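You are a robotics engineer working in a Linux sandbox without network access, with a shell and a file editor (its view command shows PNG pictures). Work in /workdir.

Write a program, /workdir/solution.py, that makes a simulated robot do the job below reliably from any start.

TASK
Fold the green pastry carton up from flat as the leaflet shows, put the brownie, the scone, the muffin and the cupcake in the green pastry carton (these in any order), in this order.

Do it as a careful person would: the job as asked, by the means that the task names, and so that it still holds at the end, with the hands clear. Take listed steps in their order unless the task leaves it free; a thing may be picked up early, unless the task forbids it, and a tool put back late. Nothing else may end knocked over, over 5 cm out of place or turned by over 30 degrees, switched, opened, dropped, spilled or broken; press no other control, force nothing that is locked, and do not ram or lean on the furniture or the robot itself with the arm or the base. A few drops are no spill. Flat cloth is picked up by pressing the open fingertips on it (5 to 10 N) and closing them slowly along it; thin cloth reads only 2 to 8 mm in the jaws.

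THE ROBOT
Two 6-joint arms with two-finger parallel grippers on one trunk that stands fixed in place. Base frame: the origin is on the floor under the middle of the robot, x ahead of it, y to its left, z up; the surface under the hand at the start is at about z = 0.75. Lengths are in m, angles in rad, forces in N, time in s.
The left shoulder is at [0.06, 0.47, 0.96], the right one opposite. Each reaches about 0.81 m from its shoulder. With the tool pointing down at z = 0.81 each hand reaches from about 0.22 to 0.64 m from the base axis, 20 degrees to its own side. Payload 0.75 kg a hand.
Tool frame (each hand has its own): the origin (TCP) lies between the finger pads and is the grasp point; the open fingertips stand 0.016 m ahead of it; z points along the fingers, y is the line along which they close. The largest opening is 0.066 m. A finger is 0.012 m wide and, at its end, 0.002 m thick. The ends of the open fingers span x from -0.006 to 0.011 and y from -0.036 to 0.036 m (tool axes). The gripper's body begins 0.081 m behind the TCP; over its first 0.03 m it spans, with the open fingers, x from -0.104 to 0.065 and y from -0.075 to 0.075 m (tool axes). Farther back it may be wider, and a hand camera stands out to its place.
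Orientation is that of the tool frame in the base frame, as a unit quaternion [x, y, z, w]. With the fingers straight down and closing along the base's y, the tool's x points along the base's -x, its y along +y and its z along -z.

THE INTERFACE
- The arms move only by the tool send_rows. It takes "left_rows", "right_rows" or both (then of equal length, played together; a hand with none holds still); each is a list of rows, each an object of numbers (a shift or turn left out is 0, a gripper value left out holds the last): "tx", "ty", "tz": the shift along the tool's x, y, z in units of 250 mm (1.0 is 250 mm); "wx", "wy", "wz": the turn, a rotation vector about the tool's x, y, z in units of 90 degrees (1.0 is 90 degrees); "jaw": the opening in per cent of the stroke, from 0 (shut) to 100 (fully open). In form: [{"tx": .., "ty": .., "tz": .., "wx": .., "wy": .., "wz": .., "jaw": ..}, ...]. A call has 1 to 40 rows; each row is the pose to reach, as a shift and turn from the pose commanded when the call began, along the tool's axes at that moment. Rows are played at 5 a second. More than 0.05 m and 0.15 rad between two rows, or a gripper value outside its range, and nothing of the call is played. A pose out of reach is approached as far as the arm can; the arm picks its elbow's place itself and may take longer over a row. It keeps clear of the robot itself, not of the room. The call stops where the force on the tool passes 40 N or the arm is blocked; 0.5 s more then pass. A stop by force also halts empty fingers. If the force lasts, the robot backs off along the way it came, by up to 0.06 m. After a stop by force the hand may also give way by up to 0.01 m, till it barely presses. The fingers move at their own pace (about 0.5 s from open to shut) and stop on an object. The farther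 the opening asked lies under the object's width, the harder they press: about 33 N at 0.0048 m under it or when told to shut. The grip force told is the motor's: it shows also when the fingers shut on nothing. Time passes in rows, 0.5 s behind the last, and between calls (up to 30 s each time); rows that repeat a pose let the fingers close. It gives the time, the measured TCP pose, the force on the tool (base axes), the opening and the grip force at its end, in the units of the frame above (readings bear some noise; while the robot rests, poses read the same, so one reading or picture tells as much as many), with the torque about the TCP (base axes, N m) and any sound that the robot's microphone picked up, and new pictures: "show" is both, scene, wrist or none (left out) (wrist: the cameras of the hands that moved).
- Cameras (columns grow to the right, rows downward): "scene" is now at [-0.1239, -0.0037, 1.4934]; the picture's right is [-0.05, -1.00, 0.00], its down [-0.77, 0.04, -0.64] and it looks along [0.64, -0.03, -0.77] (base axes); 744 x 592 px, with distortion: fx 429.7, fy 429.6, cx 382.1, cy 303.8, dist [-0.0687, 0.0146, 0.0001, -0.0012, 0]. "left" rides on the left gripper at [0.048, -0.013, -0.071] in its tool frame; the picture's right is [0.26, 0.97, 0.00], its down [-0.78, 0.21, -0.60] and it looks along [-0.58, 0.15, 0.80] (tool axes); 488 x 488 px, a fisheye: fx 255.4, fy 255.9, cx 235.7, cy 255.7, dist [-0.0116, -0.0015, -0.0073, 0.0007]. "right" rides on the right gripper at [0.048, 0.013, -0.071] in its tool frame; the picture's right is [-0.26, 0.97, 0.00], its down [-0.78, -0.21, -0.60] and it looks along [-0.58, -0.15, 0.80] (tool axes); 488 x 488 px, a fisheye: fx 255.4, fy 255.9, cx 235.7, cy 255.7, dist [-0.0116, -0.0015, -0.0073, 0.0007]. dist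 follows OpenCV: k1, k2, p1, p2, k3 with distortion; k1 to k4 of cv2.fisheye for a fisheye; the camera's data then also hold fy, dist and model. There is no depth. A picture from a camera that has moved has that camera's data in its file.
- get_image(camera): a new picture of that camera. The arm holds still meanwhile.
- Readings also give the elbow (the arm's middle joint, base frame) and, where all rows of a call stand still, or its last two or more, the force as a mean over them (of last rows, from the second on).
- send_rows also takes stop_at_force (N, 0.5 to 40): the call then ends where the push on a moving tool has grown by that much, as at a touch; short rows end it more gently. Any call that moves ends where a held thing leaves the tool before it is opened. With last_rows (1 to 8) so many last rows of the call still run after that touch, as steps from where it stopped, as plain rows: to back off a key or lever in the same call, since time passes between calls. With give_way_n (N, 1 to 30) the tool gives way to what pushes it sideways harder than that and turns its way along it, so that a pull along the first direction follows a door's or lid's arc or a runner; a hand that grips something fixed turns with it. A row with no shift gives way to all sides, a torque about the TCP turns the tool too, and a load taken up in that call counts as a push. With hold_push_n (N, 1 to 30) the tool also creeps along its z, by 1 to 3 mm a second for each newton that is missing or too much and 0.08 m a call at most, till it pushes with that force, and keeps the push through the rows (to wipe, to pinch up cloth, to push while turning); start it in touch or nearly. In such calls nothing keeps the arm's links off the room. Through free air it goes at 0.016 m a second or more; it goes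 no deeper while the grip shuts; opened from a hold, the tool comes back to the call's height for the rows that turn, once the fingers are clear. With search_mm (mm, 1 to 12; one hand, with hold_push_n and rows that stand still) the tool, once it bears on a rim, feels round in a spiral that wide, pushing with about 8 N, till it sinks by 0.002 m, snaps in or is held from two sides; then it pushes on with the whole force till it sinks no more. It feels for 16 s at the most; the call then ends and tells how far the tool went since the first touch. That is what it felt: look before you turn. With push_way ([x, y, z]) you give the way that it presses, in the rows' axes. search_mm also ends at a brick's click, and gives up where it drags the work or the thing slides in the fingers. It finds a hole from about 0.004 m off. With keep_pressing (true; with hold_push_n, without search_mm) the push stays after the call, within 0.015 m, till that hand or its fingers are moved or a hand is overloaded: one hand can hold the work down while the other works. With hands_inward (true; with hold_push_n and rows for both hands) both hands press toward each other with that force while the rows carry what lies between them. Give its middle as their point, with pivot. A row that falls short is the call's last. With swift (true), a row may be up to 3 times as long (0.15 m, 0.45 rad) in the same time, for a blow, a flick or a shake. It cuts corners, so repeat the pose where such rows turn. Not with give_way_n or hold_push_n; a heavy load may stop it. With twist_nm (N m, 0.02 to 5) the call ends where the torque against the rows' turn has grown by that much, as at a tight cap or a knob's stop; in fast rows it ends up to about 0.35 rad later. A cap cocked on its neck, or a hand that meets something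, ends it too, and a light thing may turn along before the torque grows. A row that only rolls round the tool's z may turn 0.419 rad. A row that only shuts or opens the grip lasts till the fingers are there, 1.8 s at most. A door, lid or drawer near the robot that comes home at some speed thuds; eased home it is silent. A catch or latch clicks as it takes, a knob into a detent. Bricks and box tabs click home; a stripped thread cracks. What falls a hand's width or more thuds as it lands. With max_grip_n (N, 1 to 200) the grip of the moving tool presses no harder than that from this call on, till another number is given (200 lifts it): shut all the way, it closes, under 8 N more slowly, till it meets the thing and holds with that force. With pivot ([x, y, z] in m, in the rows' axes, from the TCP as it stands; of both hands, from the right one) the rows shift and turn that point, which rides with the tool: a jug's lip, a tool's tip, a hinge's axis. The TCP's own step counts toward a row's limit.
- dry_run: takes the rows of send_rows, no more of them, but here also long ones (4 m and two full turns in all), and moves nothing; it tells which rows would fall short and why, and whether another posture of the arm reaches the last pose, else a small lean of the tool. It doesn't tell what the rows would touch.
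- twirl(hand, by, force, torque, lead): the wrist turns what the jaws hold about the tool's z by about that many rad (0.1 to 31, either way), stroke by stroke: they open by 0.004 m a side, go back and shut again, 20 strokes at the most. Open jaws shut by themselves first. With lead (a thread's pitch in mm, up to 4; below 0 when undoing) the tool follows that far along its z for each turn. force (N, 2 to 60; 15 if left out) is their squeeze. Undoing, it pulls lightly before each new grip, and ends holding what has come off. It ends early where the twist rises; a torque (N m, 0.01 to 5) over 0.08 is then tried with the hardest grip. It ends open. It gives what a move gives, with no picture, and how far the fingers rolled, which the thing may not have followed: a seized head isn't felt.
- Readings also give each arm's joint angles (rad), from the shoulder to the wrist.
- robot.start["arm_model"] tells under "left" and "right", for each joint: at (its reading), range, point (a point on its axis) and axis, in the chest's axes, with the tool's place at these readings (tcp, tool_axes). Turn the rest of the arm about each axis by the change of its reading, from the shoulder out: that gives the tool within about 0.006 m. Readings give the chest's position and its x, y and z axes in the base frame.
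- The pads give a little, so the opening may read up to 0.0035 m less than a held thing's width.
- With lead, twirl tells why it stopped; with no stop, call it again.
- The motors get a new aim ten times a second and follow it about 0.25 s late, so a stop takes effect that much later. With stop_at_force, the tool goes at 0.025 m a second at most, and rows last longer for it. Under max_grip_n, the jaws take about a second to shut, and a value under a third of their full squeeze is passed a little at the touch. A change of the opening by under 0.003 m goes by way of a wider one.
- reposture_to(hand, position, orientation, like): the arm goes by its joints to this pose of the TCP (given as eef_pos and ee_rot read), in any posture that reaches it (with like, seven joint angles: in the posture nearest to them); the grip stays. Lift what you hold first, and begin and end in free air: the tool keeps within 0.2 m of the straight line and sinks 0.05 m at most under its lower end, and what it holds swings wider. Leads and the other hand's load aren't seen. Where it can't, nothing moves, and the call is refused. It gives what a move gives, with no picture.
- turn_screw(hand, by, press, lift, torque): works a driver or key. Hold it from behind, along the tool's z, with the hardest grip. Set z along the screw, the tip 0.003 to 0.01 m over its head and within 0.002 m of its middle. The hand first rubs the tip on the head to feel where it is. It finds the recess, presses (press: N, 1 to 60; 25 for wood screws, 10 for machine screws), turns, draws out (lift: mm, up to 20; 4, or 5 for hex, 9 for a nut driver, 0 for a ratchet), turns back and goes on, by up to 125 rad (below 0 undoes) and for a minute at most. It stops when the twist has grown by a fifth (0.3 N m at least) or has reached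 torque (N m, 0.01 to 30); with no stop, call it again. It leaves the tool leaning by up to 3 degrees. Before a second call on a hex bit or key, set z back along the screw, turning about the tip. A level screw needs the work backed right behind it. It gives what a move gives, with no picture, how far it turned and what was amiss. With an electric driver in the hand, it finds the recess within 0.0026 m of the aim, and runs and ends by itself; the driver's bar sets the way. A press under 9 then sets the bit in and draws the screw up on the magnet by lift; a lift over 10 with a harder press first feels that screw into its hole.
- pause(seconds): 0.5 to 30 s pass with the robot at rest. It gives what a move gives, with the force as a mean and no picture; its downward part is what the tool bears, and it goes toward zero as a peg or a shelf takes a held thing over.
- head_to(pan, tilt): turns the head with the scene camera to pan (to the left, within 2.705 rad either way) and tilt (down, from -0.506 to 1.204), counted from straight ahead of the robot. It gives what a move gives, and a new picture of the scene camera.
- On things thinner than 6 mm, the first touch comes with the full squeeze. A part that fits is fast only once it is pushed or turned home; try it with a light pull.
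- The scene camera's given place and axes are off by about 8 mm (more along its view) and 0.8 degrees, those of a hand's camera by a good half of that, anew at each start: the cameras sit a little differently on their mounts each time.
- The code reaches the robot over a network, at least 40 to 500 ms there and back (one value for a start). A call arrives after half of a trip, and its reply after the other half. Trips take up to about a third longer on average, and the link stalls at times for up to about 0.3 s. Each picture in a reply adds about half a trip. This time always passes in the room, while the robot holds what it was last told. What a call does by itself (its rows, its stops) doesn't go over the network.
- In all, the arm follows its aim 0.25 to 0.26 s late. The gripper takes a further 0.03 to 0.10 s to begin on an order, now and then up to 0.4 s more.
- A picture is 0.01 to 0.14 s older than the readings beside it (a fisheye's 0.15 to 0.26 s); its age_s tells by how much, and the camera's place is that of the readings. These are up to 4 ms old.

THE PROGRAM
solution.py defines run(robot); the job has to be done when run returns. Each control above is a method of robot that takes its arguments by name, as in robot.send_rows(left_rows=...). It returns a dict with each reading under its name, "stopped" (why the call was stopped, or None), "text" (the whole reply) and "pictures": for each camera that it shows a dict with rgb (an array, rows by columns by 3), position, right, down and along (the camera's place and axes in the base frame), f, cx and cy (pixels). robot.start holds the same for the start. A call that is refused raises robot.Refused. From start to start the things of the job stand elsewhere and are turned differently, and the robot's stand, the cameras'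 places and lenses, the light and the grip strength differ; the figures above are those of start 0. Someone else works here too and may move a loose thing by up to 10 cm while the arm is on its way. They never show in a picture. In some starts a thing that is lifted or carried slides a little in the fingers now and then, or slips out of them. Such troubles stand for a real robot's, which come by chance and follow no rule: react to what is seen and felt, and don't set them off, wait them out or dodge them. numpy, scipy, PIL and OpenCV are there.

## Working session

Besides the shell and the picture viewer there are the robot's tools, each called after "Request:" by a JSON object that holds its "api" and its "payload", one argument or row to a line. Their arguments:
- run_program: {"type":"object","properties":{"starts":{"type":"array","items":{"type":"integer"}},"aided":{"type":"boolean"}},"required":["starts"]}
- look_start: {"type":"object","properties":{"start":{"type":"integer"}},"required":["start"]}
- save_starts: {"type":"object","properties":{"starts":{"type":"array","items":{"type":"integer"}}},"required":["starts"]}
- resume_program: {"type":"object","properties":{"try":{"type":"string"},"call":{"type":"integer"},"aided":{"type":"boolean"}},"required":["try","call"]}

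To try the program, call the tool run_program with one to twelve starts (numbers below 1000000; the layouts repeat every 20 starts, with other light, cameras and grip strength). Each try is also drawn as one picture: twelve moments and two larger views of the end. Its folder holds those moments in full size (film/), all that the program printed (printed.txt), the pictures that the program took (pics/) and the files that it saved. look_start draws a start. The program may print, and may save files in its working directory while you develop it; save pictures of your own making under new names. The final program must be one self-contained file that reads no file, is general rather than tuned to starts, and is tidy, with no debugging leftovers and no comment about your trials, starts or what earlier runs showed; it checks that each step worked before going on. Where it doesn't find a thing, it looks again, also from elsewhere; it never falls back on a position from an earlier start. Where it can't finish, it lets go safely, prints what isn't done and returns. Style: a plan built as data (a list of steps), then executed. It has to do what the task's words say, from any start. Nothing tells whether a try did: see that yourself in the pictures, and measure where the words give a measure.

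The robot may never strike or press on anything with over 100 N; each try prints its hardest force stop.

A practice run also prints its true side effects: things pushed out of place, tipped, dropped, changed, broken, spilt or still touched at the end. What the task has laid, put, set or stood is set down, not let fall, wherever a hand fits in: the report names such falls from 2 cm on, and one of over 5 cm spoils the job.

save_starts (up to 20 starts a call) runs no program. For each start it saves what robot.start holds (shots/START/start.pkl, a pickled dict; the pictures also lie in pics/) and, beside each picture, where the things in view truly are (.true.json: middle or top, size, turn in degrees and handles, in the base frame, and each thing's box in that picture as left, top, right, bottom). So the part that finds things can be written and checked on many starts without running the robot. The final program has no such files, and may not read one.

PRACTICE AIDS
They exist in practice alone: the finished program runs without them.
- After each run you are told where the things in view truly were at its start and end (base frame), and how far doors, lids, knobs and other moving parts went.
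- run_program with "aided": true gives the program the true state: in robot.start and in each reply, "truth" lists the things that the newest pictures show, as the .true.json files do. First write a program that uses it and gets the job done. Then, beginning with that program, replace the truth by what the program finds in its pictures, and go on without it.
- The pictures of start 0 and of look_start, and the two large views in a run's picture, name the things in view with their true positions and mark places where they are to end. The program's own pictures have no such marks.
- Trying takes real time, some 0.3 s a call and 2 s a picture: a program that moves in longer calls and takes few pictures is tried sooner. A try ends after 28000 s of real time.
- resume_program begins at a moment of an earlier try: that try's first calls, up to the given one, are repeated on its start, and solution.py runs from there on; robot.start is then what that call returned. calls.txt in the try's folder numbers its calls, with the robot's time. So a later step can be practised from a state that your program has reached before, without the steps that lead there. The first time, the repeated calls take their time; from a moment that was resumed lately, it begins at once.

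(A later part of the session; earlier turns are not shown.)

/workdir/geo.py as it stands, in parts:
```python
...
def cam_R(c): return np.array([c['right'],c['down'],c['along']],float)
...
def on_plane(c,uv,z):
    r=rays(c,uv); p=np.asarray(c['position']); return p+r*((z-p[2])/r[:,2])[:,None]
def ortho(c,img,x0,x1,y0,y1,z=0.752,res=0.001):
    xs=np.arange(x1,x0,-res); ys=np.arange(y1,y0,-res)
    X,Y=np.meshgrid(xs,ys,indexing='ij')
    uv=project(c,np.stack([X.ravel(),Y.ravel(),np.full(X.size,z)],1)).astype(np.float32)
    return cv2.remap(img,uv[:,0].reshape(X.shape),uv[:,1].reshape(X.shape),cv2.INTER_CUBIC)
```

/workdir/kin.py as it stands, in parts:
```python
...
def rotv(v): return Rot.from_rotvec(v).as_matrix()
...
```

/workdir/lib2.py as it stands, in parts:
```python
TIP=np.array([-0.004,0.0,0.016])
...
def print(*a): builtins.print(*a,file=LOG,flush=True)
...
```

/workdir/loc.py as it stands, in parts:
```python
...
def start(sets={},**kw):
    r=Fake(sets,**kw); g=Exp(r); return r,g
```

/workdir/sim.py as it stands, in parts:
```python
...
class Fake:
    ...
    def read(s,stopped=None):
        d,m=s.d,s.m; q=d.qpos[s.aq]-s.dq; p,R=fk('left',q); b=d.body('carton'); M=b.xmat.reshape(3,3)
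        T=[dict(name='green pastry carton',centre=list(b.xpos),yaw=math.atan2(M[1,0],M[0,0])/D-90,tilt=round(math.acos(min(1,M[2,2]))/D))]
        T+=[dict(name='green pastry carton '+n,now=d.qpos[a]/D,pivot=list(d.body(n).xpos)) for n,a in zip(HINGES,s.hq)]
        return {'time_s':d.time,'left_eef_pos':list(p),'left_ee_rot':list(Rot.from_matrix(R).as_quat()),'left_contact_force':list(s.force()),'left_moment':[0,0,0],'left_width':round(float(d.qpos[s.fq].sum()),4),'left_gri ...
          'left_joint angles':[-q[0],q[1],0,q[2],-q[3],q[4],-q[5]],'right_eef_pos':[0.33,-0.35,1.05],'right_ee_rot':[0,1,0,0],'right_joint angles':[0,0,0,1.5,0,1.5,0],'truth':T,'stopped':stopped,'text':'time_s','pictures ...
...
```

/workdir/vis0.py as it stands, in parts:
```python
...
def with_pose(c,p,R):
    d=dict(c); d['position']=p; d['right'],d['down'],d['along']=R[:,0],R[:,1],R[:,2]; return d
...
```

```bash
cd /workdir
cp lib6.py lib6_latch.py; cat geo.py kin.py vis0.py; cat t5.py
```

```text
import numpy as np, cv2
from scipy.spatial.transform import Rotation as Rot
def cam_R(c): return np.array([c['right'],c['down'],c['along']],float)
def project(c,P):
    P=np.atleast_2d(np.asarray(P,float)); q=(P-np.asarray(c['position']))@cam_R(c).T
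    d=np.asarray(c['dist'])
    if c['model']=='fisheye':
        r=np.hypot(q[:,0],q[:,1])+1e-12; th=np.arctan2(r,q[:,2])
        td=th*(1+d[0]*th**2+d[1]*th**4+d[2]*th**6+d[3]*th**8)
        x,y=q[:,0]/r*td,q[:,1]/r*td
    else:
        a,b=q[:,0]/q[:,2],q[:,1]/q[:,2]; r2=a*a+b*b
        k=1+d[0]*r2+d[1]*r2**2+d[4]*r2**3
        x=a*k+2*d[2]*a*b+d[3]*(r2+2*a*a); y=b*k+d[2]*(r2+2*b*b)+2*d[3]*a*b
    return np.stack([c['f']*x+c['cx'],c['fy']*y+c['cy']],1)
def rays(c,uv):
    uv=np.atleast_2d(np.asarray(uv,float)); x=(uv[:,0]-c['cx'])/c['f']; y=(uv[:,1]-c['cy'])/c['fy']; d=np.asarray(c['dist'])
    if c['model']=='fisheye':
        td=np.hypot(x,y)+1e-12; th=td.copy()
        for _ in range(12): th=td/(1+d[0]*th**2+d[1]*th**4+d[2]*th**6+d[3]*th**8)
        q=np.stack([x/td*np.sin(th),y/td*np.sin(th),np.cos(th)],1)
    else:
        a,b=x.copy(),y.copy()
        for _ in range(12):
            r2=a*a+b*b; k=1+d[0]*r2+d[1]*r2**2+d[4]*r2**3
            a,b=(x-2*d[2]*a*b-d[3]*(r2+2*a*a))/k,(y-d[2]*(r2+2*b*b)-2*d[3]*a*b)/k
        q=np.stack([a,b,np.ones_like(a)],1); q/=np.linalg.norm(q,axis=1)[:,None]
    return q@cam_R(c)
def on_plane(c,uv,z):
    r=rays(c,uv); p=np.asarray(c['position']); return p+r*((z-p[2])/r[:,2])[:,None]
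def ortho(c,img,x0,x1,y0,y1,z=0.752,res=0.001):
    xs=np.arange(x1,x0,-res); ys=np.arange(y1,y0,-res)
    X,Y=np.meshgrid(xs,ys,indexing='ij')
    uv=project(c,np.stack([X.ravel(),Y.ravel(),np.full(X.size,z)],1)).astype(np.float32)
    return cv2.remap(img,uv[:,0].reshape(X.shape),uv[:,1].reshape(X.shape),cv2.INTER_CUBIC)
import math
def rotv(v): return Rot.from_rotvec(v).as_matrix()
def Rz(a): c,s=math.cos(a),math.sin(a); return np.array([[c,-s,0],[s,c,0],[0,0,1.]])
def Ry(a): c,s=math.cos(a),math.sin(a); return np.array([[c,0,s],[0,1.,0],[-s,0,c]])
def Rx(a): c,s=math.cos(a),math.sin(a); return np.array([[1.,0,0],[0,c,-s],[0,s,c]])
D=math.pi/180
DOWN=np.diag([-1.,1.,-1.])
R0=Ry(-math.pi/2)@DOWN
SIDE={'left':1,'right':-1}
UPPER=math.hypot(0.06,0.3); KINK=math.atan2(0.06,0.3); FORE=0.3; HAND=0.2
def shoulder(h): return np.array([0.06,0.47*SIDE[h],0.96])
def joints(h,reading):
    m=-SIDE[h]; q=reading; return np.array([m*q[0],q[1],q[3],m*q[4],q[5],m*q[6]])
def fk(h,q,full=False):
    A=Rz(q[0]); B=A@Ry(q[1]); e=shoulder(h)+B@[0.06,0,0.3]
    C=B@Ry(q[2]-math.pi/2); w=e+C@[FORE,0,0]; E=C@Rx(q[3]); F=E@Ry(q[4]); G=F@Rx(q[5]); p=w+G@[HAND,0,0]
    if full:
        return p,G@R0,[shoulder(h),shoulder(h),e,w,w,w],[np.array([0,0,1.]),A[:,1],A[:,1],C[:,0],E[:,1],F[:,0]]
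    return p,G@R0
def ik(h,p,R):
    w=p-HAND*R[:,2]-shoulder(h); r=math.hypot(w[0],w[1]); d=np.linalg.norm(w)
    if d>UPPER+FORE-1e-4: return None
    q1=math.atan2(w[1],w[0])
    q2=math.atan2(r,w[2])-math.acos((UPPER**2+d*d-FORE**2)/(2*UPPER*d))-KINK
    q3=math.pi-math.acos((UPPER**2+FORE**2-d*d)/(2*UPPER*FORE))+KINK
    M=(Rz(q1)@Ry(q2+q3-math.pi/2)).T@R@R0.T
    q5=math.acos(np.clip(M[0,0],-1,1)); q4=math.atan2(M[1,0],-M[2,0]); q6=math.atan2(M[0,1],M[0,2])
    return np.array([q1,q2,q3,q4,q5,q6])
QUARTER=np.array([(103.2,0),(103.2,98.5),(102,98.6),(99,132),(85.5,155.5),(68,155.5),(63.2,151.5),(63.2,143),(59,143),(56,188.3),(0,188.3)])*1e-3
SLOT=np.array([(19.5,94.1),(19.5,98.2),(45.2,98.2),(45.2,94.1),(19.5,94.1)])*1e-3
def blank_edges(step=0.004):
    P,Tn=[],[]
    for su in (1,-1):
        for sv in (1,-1):
            for poly in (QUARTER,SLOT):
                q=poly*[su,sv]
                for a,b in zip(q[:-1],q[1:]):
                    L=np.linalg.norm(b-a)
                    if L<0.0035: continue
                    t=(b-a)/L; n=np.array([t[1],-t[0]])*su*sv
                    k=max(1,int((L-0.002)/(step if poly is QUARTER else step/2)))
                    for s in (np.arange(k)+0.5)/k:
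                        x=a+t*(0.001+(L-0.002)*s)
                        if poly is QUARTER and abs(x[1])>0.188 and 0.019<abs(x[0])<0.045: continue
                        P.append([x[0],x[1],0]); Tn.append([n[0],n[1],0])
    return np.array(P),np.array(Tn)
def greenness(rgb):
    f=cv2.GaussianBlur(rgb.astype(np.float32),(0,0),0.7)
    return f[...,1]-0.5*(f[...,0]+f[...,2]),f.mean(2)
def sample(img,uv):
    return cv2.remap(img,uv[...,0].astype(np.float32),uv[...,1].astype(np.float32),cv2.INTER_LINEAR,borderMode=cv2.BORDER_CONSTANT,borderValue=0)
def with_pose(c,p,R):
    d=dict(c); d['position']=p; d['right'],d['down'],d['along']=R[:,0],R[:,1],R[:,2]; return d
def find_edges(c,G,P,N,reach):
    uv=project(c,P); tv=project(c,P+0.001*np.cross([0,0,1.],N))-uv; nv=project(c,P+0.001*N)-uv
    n=np.stack([tv[:,1],-tv[:,0]],1); n/=np.linalg.norm(n,axis=1)[:,None]+1e-9; n*=np.sign((n*nv).sum(1))[:,None]
    s=np.arange(-reach-2,reach+2.01,0.5)
    prof=sample(G,uv[:,None]+n[:,None]*s[None,:,None])
    d=prof[:,:-4]-prof[:,4:]; sc=s[2:-2]
    j=np.clip(np.argmax(d*(1-0.3*np.abs(sc)/(reach+1)),1),1,len(sc)-2); i=np.arange(len(P))
    a,b,e=d[i,j-1],d[i,j],d[i,j+1]; off=sc[j]+0.5*np.clip(0.5*(a-e)/np.minimum(a-2*b+e,-1e-6),-1,1)
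    H,W=G.shape
    ok=(b>6)&(np.abs(off)<reach)&(uv[:,0]>4)&(uv[:,0]<W-5)&(uv[:,1]>4)&(uv[:,1]<H-5)
    if c['model']=='fisheye': ok&=np.hypot(uv[:,0]-c['cx'],uv[:,1]-c['cy'])<0.98*c['f']*1.08
    return uv+n*off[:,None],n,ok
def fit_camera(c,P,N,reaches=(24,16,10,6,4,3,2),prior=(0.02,0.06)):
    G,_=greenness(c['rgb']); p0=np.array(c['position'],float); Rc=cam_R(c).T; x=np.zeros(6)
    cam=lambda x: with_pose(c,p0+x[:3],rotv(x[3:])@Rc)
    Wp=np.diag([1/prior[0]]*3+[1/prior[1]]*3)
    for reach in reaches:
        q,n,ok=find_edges(cam(x),G,P,N,reach); q,n,Q=q[ok],n[ok],P[ok]
        res=lambda x: ((project(cam(x),Q)-q)*n).sum(1)
        for it in range(4):
            r=res(x); J=np.stack([(res(x+e*1e-5)-r)/1e-5 for e in np.eye(6)],1)
            sg=max(0.4,reach/5); w=1/(1+(r/sg)**2)/sg**2/4
            H=J.T@(J*w[:,None])+Wp@Wp; x=x-np.linalg.solve(H,J.T@(w*r)+Wp@Wp@x)
    r=res(x)
    return cam(x),dict(n=int((np.abs(r)<1).sum()),rms=float(np.sqrt(np.mean(r[np.abs(r)<1]**2))),cov=np.linalg.inv(H),q=q,r=r,Q=Q)
def to_frame(c,o,psi):
    R=Rz(-psi); return with_pose(c,R@(np.array(c['position'])-o),R@cam_R(c).T)
for f in ('geo','kin','vis0'): exec(open(f+'.py').read())
import pickle,json
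from scipy.optimize import least_squares
np.set_printoptions(suppress=True,linewidth=200)
P,N=blank_edges()
for i in range(20):
    s=pickle.load(open(f'shots/{i}/start.pkl','rb'))
    T={x['name'].replace('green pastry ',''):x for x in json.load(open(f'shots/{i}/pics/000_scene.true.json'))['things']}
    o=np.array(T['carton']['centre']); o[2]=0.7515; psi=(T['carton']['yaw']+90)*D
    line=f'{i:2d} '
    for h in ('left','right'):
        c=to_frame(s['pictures'][h],o,psi); f,info=fit_camera(c,P,N,reaches=(40,30,24,16,10,6,4,3,2))
        Rt=Rz(-psi)@Rot.from_quat(s[h+'_ee_rot']).as_matrix()
        dp=f['position']-c['position']; dw=Rot.from_matrix(cam_R(f).T@cam_R(c)).as_rotvec()
        line+=f"{h} {info['n']} {np.round(Rt.T@dp*1e3,1)} {np.round(Rt.T@dw/D,1)}   " if info['n']>120 else ''
    print(line)
out=pickle.load(open('fit12.pkl','rb'))
for hand in ('left','right'):
  data=[x for x in out if x[0]==hand]
  o=np.array([0.384,0.145,0.7515]); psi=5.4*D
  for use in ([],[0,1,2,3,4,5]):
    def res(x):
        r=[]
        for h,qr,p,R,info,rep in data:
            q=joints(h,qr); dq=np.zeros(6); dq[use]=x[6:6+len(use)]
            pt,Rt=fk(h,q+dq); pm,Rm=fk(h,q); c=rep['pictures'][h]
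            cp=np.array([0.0484,-0.013*SIDE[h],-0.071])+x[:3]; cR=rotv(x[3:6])@Rm.T@cam_R(c).T
            cam=to_frame(with_pose(c,pt+Rt@cp,Rt@cR),o+[x[-3],x[-2],0],psi+x[-1])
            e=np.r_[cam['position']-p,Rot.from_matrix(cam_R(cam).T@R.T).as_rotvec()]
            r.append(e*np.r_[[1e3]*3,[1/D/0.3]*3])
        return np.r_[np.concatenate(r),x[-3:]*[2000,2000,100],x[6:-3]*10]
    s=least_squares(res,np.zeros(9+len(use)))
    print(hand,'cam',np.round(s.x[:3]*1e3,1),np.round(s.x[3:6]/D,2),'dq',np.round(s.x[6:-3]/D,2),np.round(s.x[-3:]*[1e3,1e3,1/D],1),'rms',np.round(np.sqrt((s.fun[:66].reshape(-1,6)**2).mean(0)),2))
```

```bash
cd /workdir; ls runs/035_start12/pics | head -8; ls runs/035_start12/pics | wc -l; cat runs/035_start12/pics/$(ls runs/035_start12/pics | grep left.json | sed -n 20p); python3 - <<'E'
import glob,cv2,numpy as np
f=sorted(glob.glob('/workdir/runs/035_start12/pics/*left.png'))
print(len(f)); sel=f[-24::4]
ims=[cv2.imread(x) for x in sel]; print(sel)
cv2.imwrite('/workdir/v/a.png',np.vstack([np.hstack(ims[:3]),np.hstack(ims[3:6])]))
E
nproc; free -g | head -2
```

```text
072_left.json
072_left.png
072_scene.json
072_scene.png
075_left.json
075_left.png
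075_scene.json
075_scene.png
116
{"position": [0.3047, 0.2569, 0.8877], "right": [-0.2627, 0.9325, 0.248], "down": [0.7748, 0.0506, 0.6302], "along": [0.5751, 0.3577, -0.7358], "f": 255.4, "cx": 235.7, "cy": 255.7, "fy": 255.9, "dist": [-0.0116, -0.0015, -0.0073, 0.0007], "model": "fisheye", "age_s": 0.248}29
['/workdir/runs/035_start12/pics/116_left.png', '/workdir/runs/035_start12/pics/158_left.png', '/workdir/runs/035_start12/pics/191_left.png', '/workdir/runs/035_start12/pics/223_left.png', '/workdir/runs/035_start12/pics/257_left.png', '/workdir/runs/035_start12/pics/293_left.png']
2
               total        used        free      shared  buff/cache   available
Mem:               3           0           3           0           0           3
```

View /workdir/v/a.png

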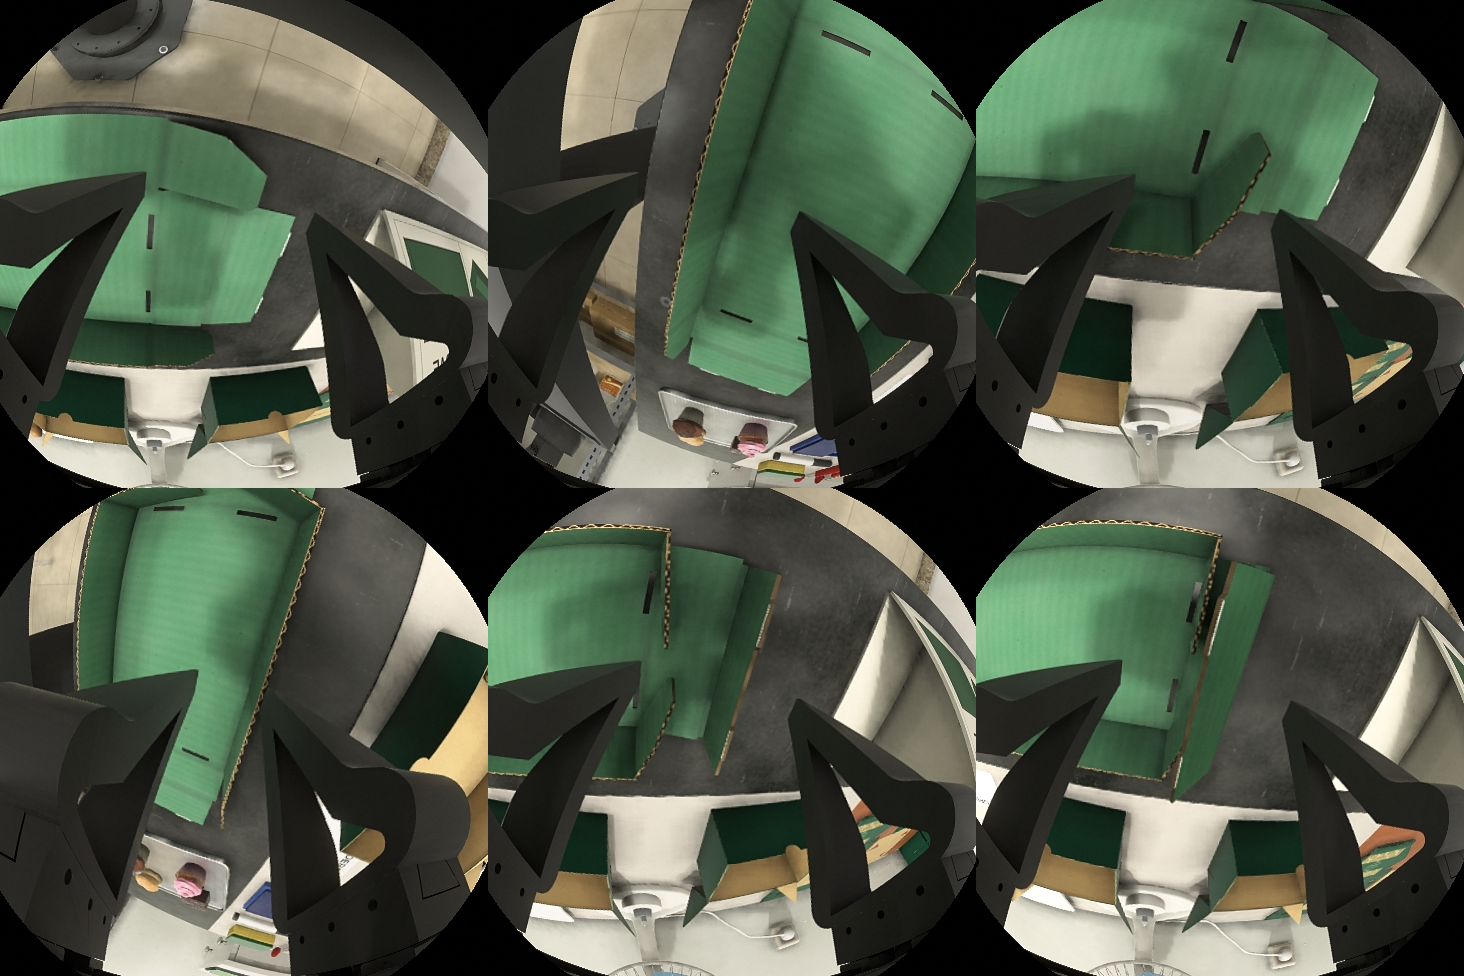

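```bash
cd /workdir; python3 t5.py 2>&1 | tail -26; python3 - <<'E'
import cv2
im=cv2.imread('/workdir/runs/035_start12/pics/257_left.png')
a=cv2.resize(im[160:240,120:200],None,fx=8,fy=8,interpolation=cv2.INTER_CUBIC); b=cv2.resize(im[190:270,270:350],None,fx=8,fy=8,interpolation=cv2.INTER_CUBIC)
import numpy as np
cv2.imwrite('/workdir/v/a.png',np.clip(np.hstack([a,b])*1.6,0,255).astype('uint8'))
E
```

```text
numpy/_core/_methods.py:144: RuntimeWarning: invalid value encountered in scalar divide
  ret = ret.dtype.type(ret / rcount)
 0 left 312 [ 4.5 -3.7 -2.7] [ 2.  -3.   2.7]   
 1 left 302 [-1.4  0.5 -3.9] [ 0.3 -0.1  1.7]   
 2 left 326 [  1.4   7.4 -12.1] [ 1.   3.2 -2.7]   right 205 [8.1 6.8 1.5] [-1.  -0.8 -1.1]   
 3 left 332 [-4.5  6.7 -2.3] [ 1.8  2.7 -0.7]   right 132 [ -7.   -7.4 -10.5] [-0.2  3.1 -1.6]   
 4 left 308 [-2.1  3.7  1. ] [ 1.9 -0.6  0.4]   
 5 left 321 [5.9 0.5 5.2] [-1.4 -3.8  6.2]   
 6 left 321 [ 9.2 -1.  -1.9] [ 3.3 -1.3 -0.2]   right 211 [-3.4 -2.7  0.5] [-1.2  0.6 -3.7]   
 7 left 304 [-4.1  6.1 11. ] [-2.7 -2.1  5.2]   right 155 [ 9.4  5.6 -9.1] [-0.7  2.2  0.3]   
 8 left 286 [ 4.3  5.7 -4.5] [2.1 0.9 0. ]   right 127 [ 14.5   8.5 -11.1] [ 0.2 -1.1  0.3]   
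 9 left 282 [-0.8 -3.2  5.7] [-1.  -2.1  0.7]   
10 left 263 [-2.3  2.6 -1.8] [ 1.2  2.7 -2.9]   
11 left 300 [ 0.4 -0.2  1.3] [ 0.2 -0.3 -2.5]   
12 left 297 [-4.7  6.3  1.1] [-0.1  0.   1. ]   right 170 [11.  10.5  2.5] [-2.1 -1.7  2.8]   
13 left 330 [-2.7 -1.5  7.9] [-0.8 -1.4  1.6]   right 151 [  6.   -6.5 -12.1] [ 0.7  1.7 -4.2]   
14 left 289 [ -0.9   2.3 -10.2] [ 2.2  2.8 -1.3]   right 154 [4.1 6.4 7.3] [ 0.7 -5.3 -1.8]   
15 left 289 [-3.3  1.3 -0.9] [ 1.9 -0.2  0.8]   
16 left 324 [ 0.  -0.3  0.7] [-1.3  0.4 -2.1]   right 239 [ 4.9  6.2 -2.1] [ 0.2 -0.8 -3.1]   
17 left 314 [-0.7  1.   4.1] [ 1.4 -1.2 -1.5]   right 149 [1.3 7.1 0.6] [-1.6 -1.   1.5]   
18 left 273 [-4.6 -6.5  9.6] [-4.2 -5.3 -0.5]   
19 left 253 [ 7.2 -2.7 -3.6] [-1.7 -2.9 -0.4]   right 253 [7.2 6.9 7.9] [-1.6 -1.5 -1.7]   
left cam [-6.2  5.7  0.4] [-0.12  0.17  0.76] dq [] [ 0.2 -0.4 -0.3] rms [0.37 0.54 0.32 0.22 0.34 0.32]
left cam [-6.3  5.3 -0.5] [-0.07  0.06  0.74] dq [ 0.06 -0.01  0.23 -0.07 -0.07 -0.  ] [-0.   0.  -0.2] rms [0.28 0.36 0.32 0.22 0.27 0.24]
right cam [4.4 5.9 1.1] [-1.98 -0.91  1.7 ] dq [] [ 1.1 -1.8  0.7] rms [1.35 1.1  1.51 3.41 3.21 1.53]
right cam [3.9 4.4 3.7] [-0.53 -0.12  2.27] dq [ 0.38 -0.74  0.78  0.66 -2.16  0.  ] [0.2 0.3 0.4] rms [0.44 0.59 0.46 0.4  0.42 0.33]
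```

View /workdir/v/a.png

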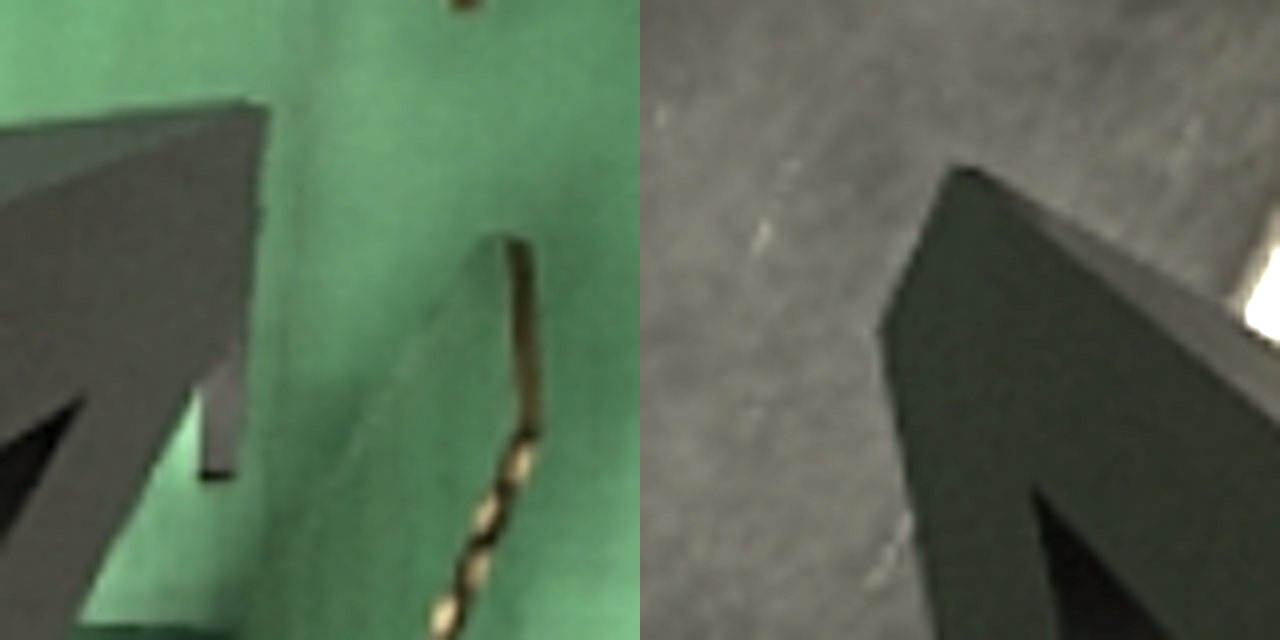

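```bash
cd /workdir; python3 - <<'E'
for f in ('geo','kin','vis0'): exec(open(f+'.py').read())
import pickle,json
np.set_printoptions(suppress=True,linewidth=200)
s=pickle.load(open('shots/12/start.pkl','rb')); c=s['pictures']['left']
Rt=Rot.from_quat(s['left_ee_rot']).as_matrix(); p=Rt.T@(np.array(c['position'])-s['left_eef_pos']); Rc=Rt.T@cam_R(c).T
print(p,Rc.T.round(3))
for dp,dw in (([0,0,0],[0,0,0]),([-6.3,5.3,-0.5],[-.07,.06,.74])):
    cam=with_pose(c,p+np.array(dp)*1e-3,rotv(np.array(dw)*D)@Rc)
    print(on_plane(cam,[(153.0,172.8),(150.8,195),(308.3,210.6),(299.3,230.8)],0.016).round(4)*1e3)
for i in range(0,20,4):
    s=pickle.load(open(f'shots/{i}/start.pkl','rb')); c=s['pictures']['left']; Rt=Rot.from_quat(s['left_ee_rot']).as_matrix()
    print(i,(Rt.T@(np.array(c['position'])-s['left_eef_pos'])).round(4),(Rt.T@cam_R(c).T)[:,2].round(3),c['f'],c['cx'],c['cy'],c['dist'],s['chest position'] if 'chest position' in s else [k for k in s if 'chest' in k])
print(s.keys()); print(s['arm_model']['left'])
E
grep -n "257" runs/035_start12/calls.txt | head -3
```

```text
[ 0.0484603  -0.0121667  -0.07078778] [[ 0.257  0.966  0.002]
 [-0.775  0.207 -0.597]
 [-0.577  0.152  0.802]]
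[[ 14.4 -34.4  16. ]
 [  5.4 -34.2  16. ]
 [ 14.3  25.9  16. ]
 [  4.8  25.9  16. ]]
[[  8.4 -29.5  16. ]
 [ -0.8 -29.4  16. ]
 [  7.4  31.1  16. ]
 [ -2.2  30.9  16. ]]
0 [ 0.0482 -0.0134 -0.0705] [-0.576  0.153  0.803] 255.4 235.7 255.7 [-0.0116 -0.0015 -0.0073  0.0007] [-0.0002, 0.0001, 0.96]
4 [ 0.0487 -0.0129 -0.0709] [-0.578  0.152  0.802] 255.4 235.7 255.7 [-0.0116 -0.0015 -0.0073  0.0007] [-0.0001, -0.0, 0.96]
8 [ 0.0473 -0.0128 -0.0706] [-0.577  0.152  0.803] 255.4 235.7 255.7 [-0.0116 -0.0015 -0.0073  0.0007] [0.0, -0.0, 0.9601]
12 [ 0.0485 -0.0122 -0.0708] [-0.577  0.152  0.802] 255.4 235.7 255.7 [-0.0116 -0.0015 -0.0073  0.0007] [-0.0001, 0.0, 0.9599]
16 [ 0.048  -0.0134 -0.071 ] [-0.577  0.154  0.802] 255.4 235.7 255.7 [-0.0116 -0.0015 -0.0073  0.0007] [-0.0, 0.0, 0.9599]
dict_keys(['stopped', 'text', 'time_s', 'left_eef_pos', 'left_ee_rot', 'left_contact_force', 'left_moment', 'left_width', 'left_gripper_force', 'left_joint angles', 'left_elbow', 'right_eef_pos', 'right_ee_rot', 'right_contact_force', 'right_moment', 'right_width', 'right_gripper_force', 'right_joint angles', 'right_elbow', 'chest position', 'chest axes', 'head pan, tilt', 'pictures', 'arm_model'])
{'at': [0.90234, 0.28414, 0.0, 1.42297, 0.0007, 1.45805, 0.89692], 'range': [[-3.05433, 3.05433], [-1.81514, 1.22173], [0.0, 0.0], [0.03491, 3.10669], [-3.05433, 3.05433], [-1.8326, 2.19911], [-3.05433, 3.05433]], 'point': [[0.06, 0.47, -0.048], [0.06, 0.47, 0.0], [0.06, 0.47, 0.0], [0.1475, 0.3592, 0.2713], [0.2703, 0.2037, 0.2441], [0.3317, 0.1259, 0.2305], [0.3302, 0.1278, 0.1258]], 'axis': [[0.0, 0.0, -1.0], [0.7848, 0.6198, 0.0], [0.0, 0.0, 0.0], [0.7848, 0.6198, 0.0], [-0.614, 0.7775, 0.1358], [0.7847, 0.6199, -0.0008], [0.0152, -0.0179, 0.9997]], 'slides': [False, False, False, False, False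, False, False], 'tcp': [0.3288, 0.1295, 0.0308], 'tool_axes': [[-0.9999, 0.0044, 0.0144], [0.0047, 0.9998, 0.0179], [-0.0144, 0.0179, -0.9997]]}
257:257 573.5 s send_rows
```

```bash
cd /workdir
python3 - <<'E'
for f in ('geo','kin','vis0'): exec(open(f+'.py').read())
import pickle
ims=[]
for i in range(20):
    s=pickle.load(open(f'shots/{i}/start.pkl','rb')); c=s['pictures']['scene']
    o=ortho(c,c['rgb'],0.12,0.64,-0.45,0.72,0.75,0.003)[...,::-1].copy(); cv2.putText(o,str(i),(3,14),0,0.5,(0,255,255)); ims.append(o)
cv2.imwrite('v/a.png',np.vstack([np.hstack(ims[k:k+4]) for k in range(0,20,4)]))
E
```

```text
(no output)
```

View /workdir/v/a.png

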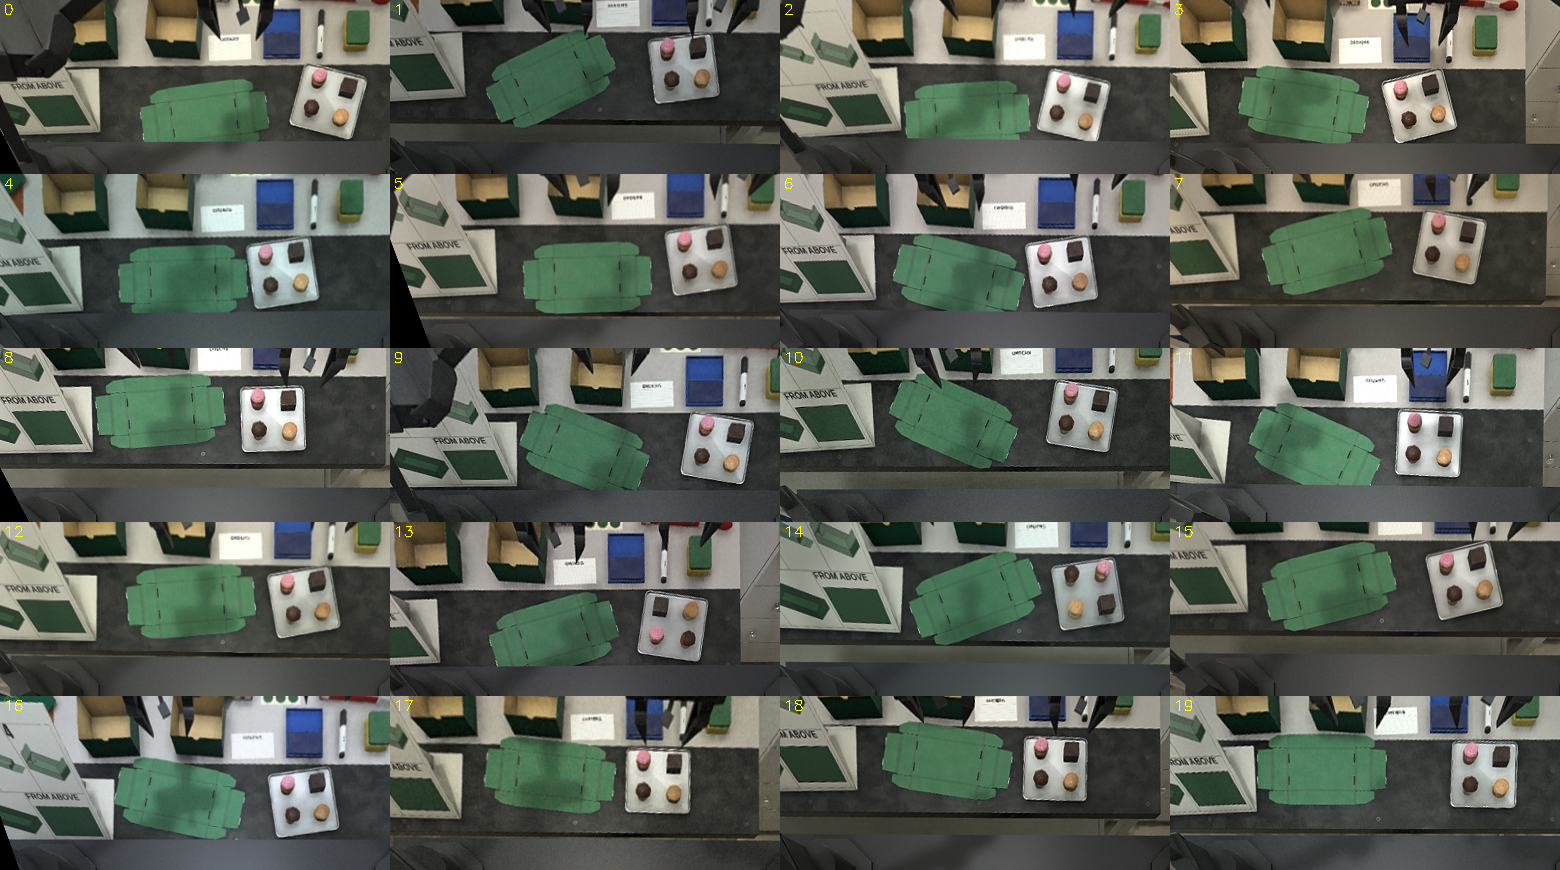

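```bash
cd /workdir; ls; wc -l *.py
```

```text
b.sh
e1.py
e2.py
e3.py
e4.py
e5.py
e6.py
e7.py
fit12.pkl
geo.py
kin.py
l.sh
lib0.py
lib1.py
lib2.py
lib3.py
lib4.py
lib5.py
lib6.py
lib6_latch.py
loc.py
log.txt
mont.py
p.py
pics
runs
s1.py
s2.py
shots
sim.py
solution.py
start0
t1.py
t10.py
t11.py
t12.py
t13.py
t14.py
t2.py
t3.py
t4.py
t5.py
t6.py
t7.py
t8.py
t9.py
v
vis0.py
    20 e1.py
    20 e2.py
    16 e3.py
     8 e4.py
     6 e5.py
    14 e6.py
     3 e7.py
    35 geo.py
    28 kin.py
    47 lib0.py
    58 lib1.py
    87 lib2.py
   145 lib3.py
    93 lib4.py
   145 lib5.py
    42 lib6.py
    42 lib6_latch.py
    15 loc.py
    16 mont.py
    11 p.py
     5 s1.py
     7 s2.py
   124 sim.py
   636 solution.py
    12 t1.py
    13 t10.py
    35 t11.py
     3 t12.py
    19 t13.py
    10 t14.py
    13 t2.py
    14 t3.py
    16 t4.py
    33 t5.py
     9 t6.py
    14 t7.py
    24 t8.py
    13 t9.py
    52 vis0.py
  1903 total
```

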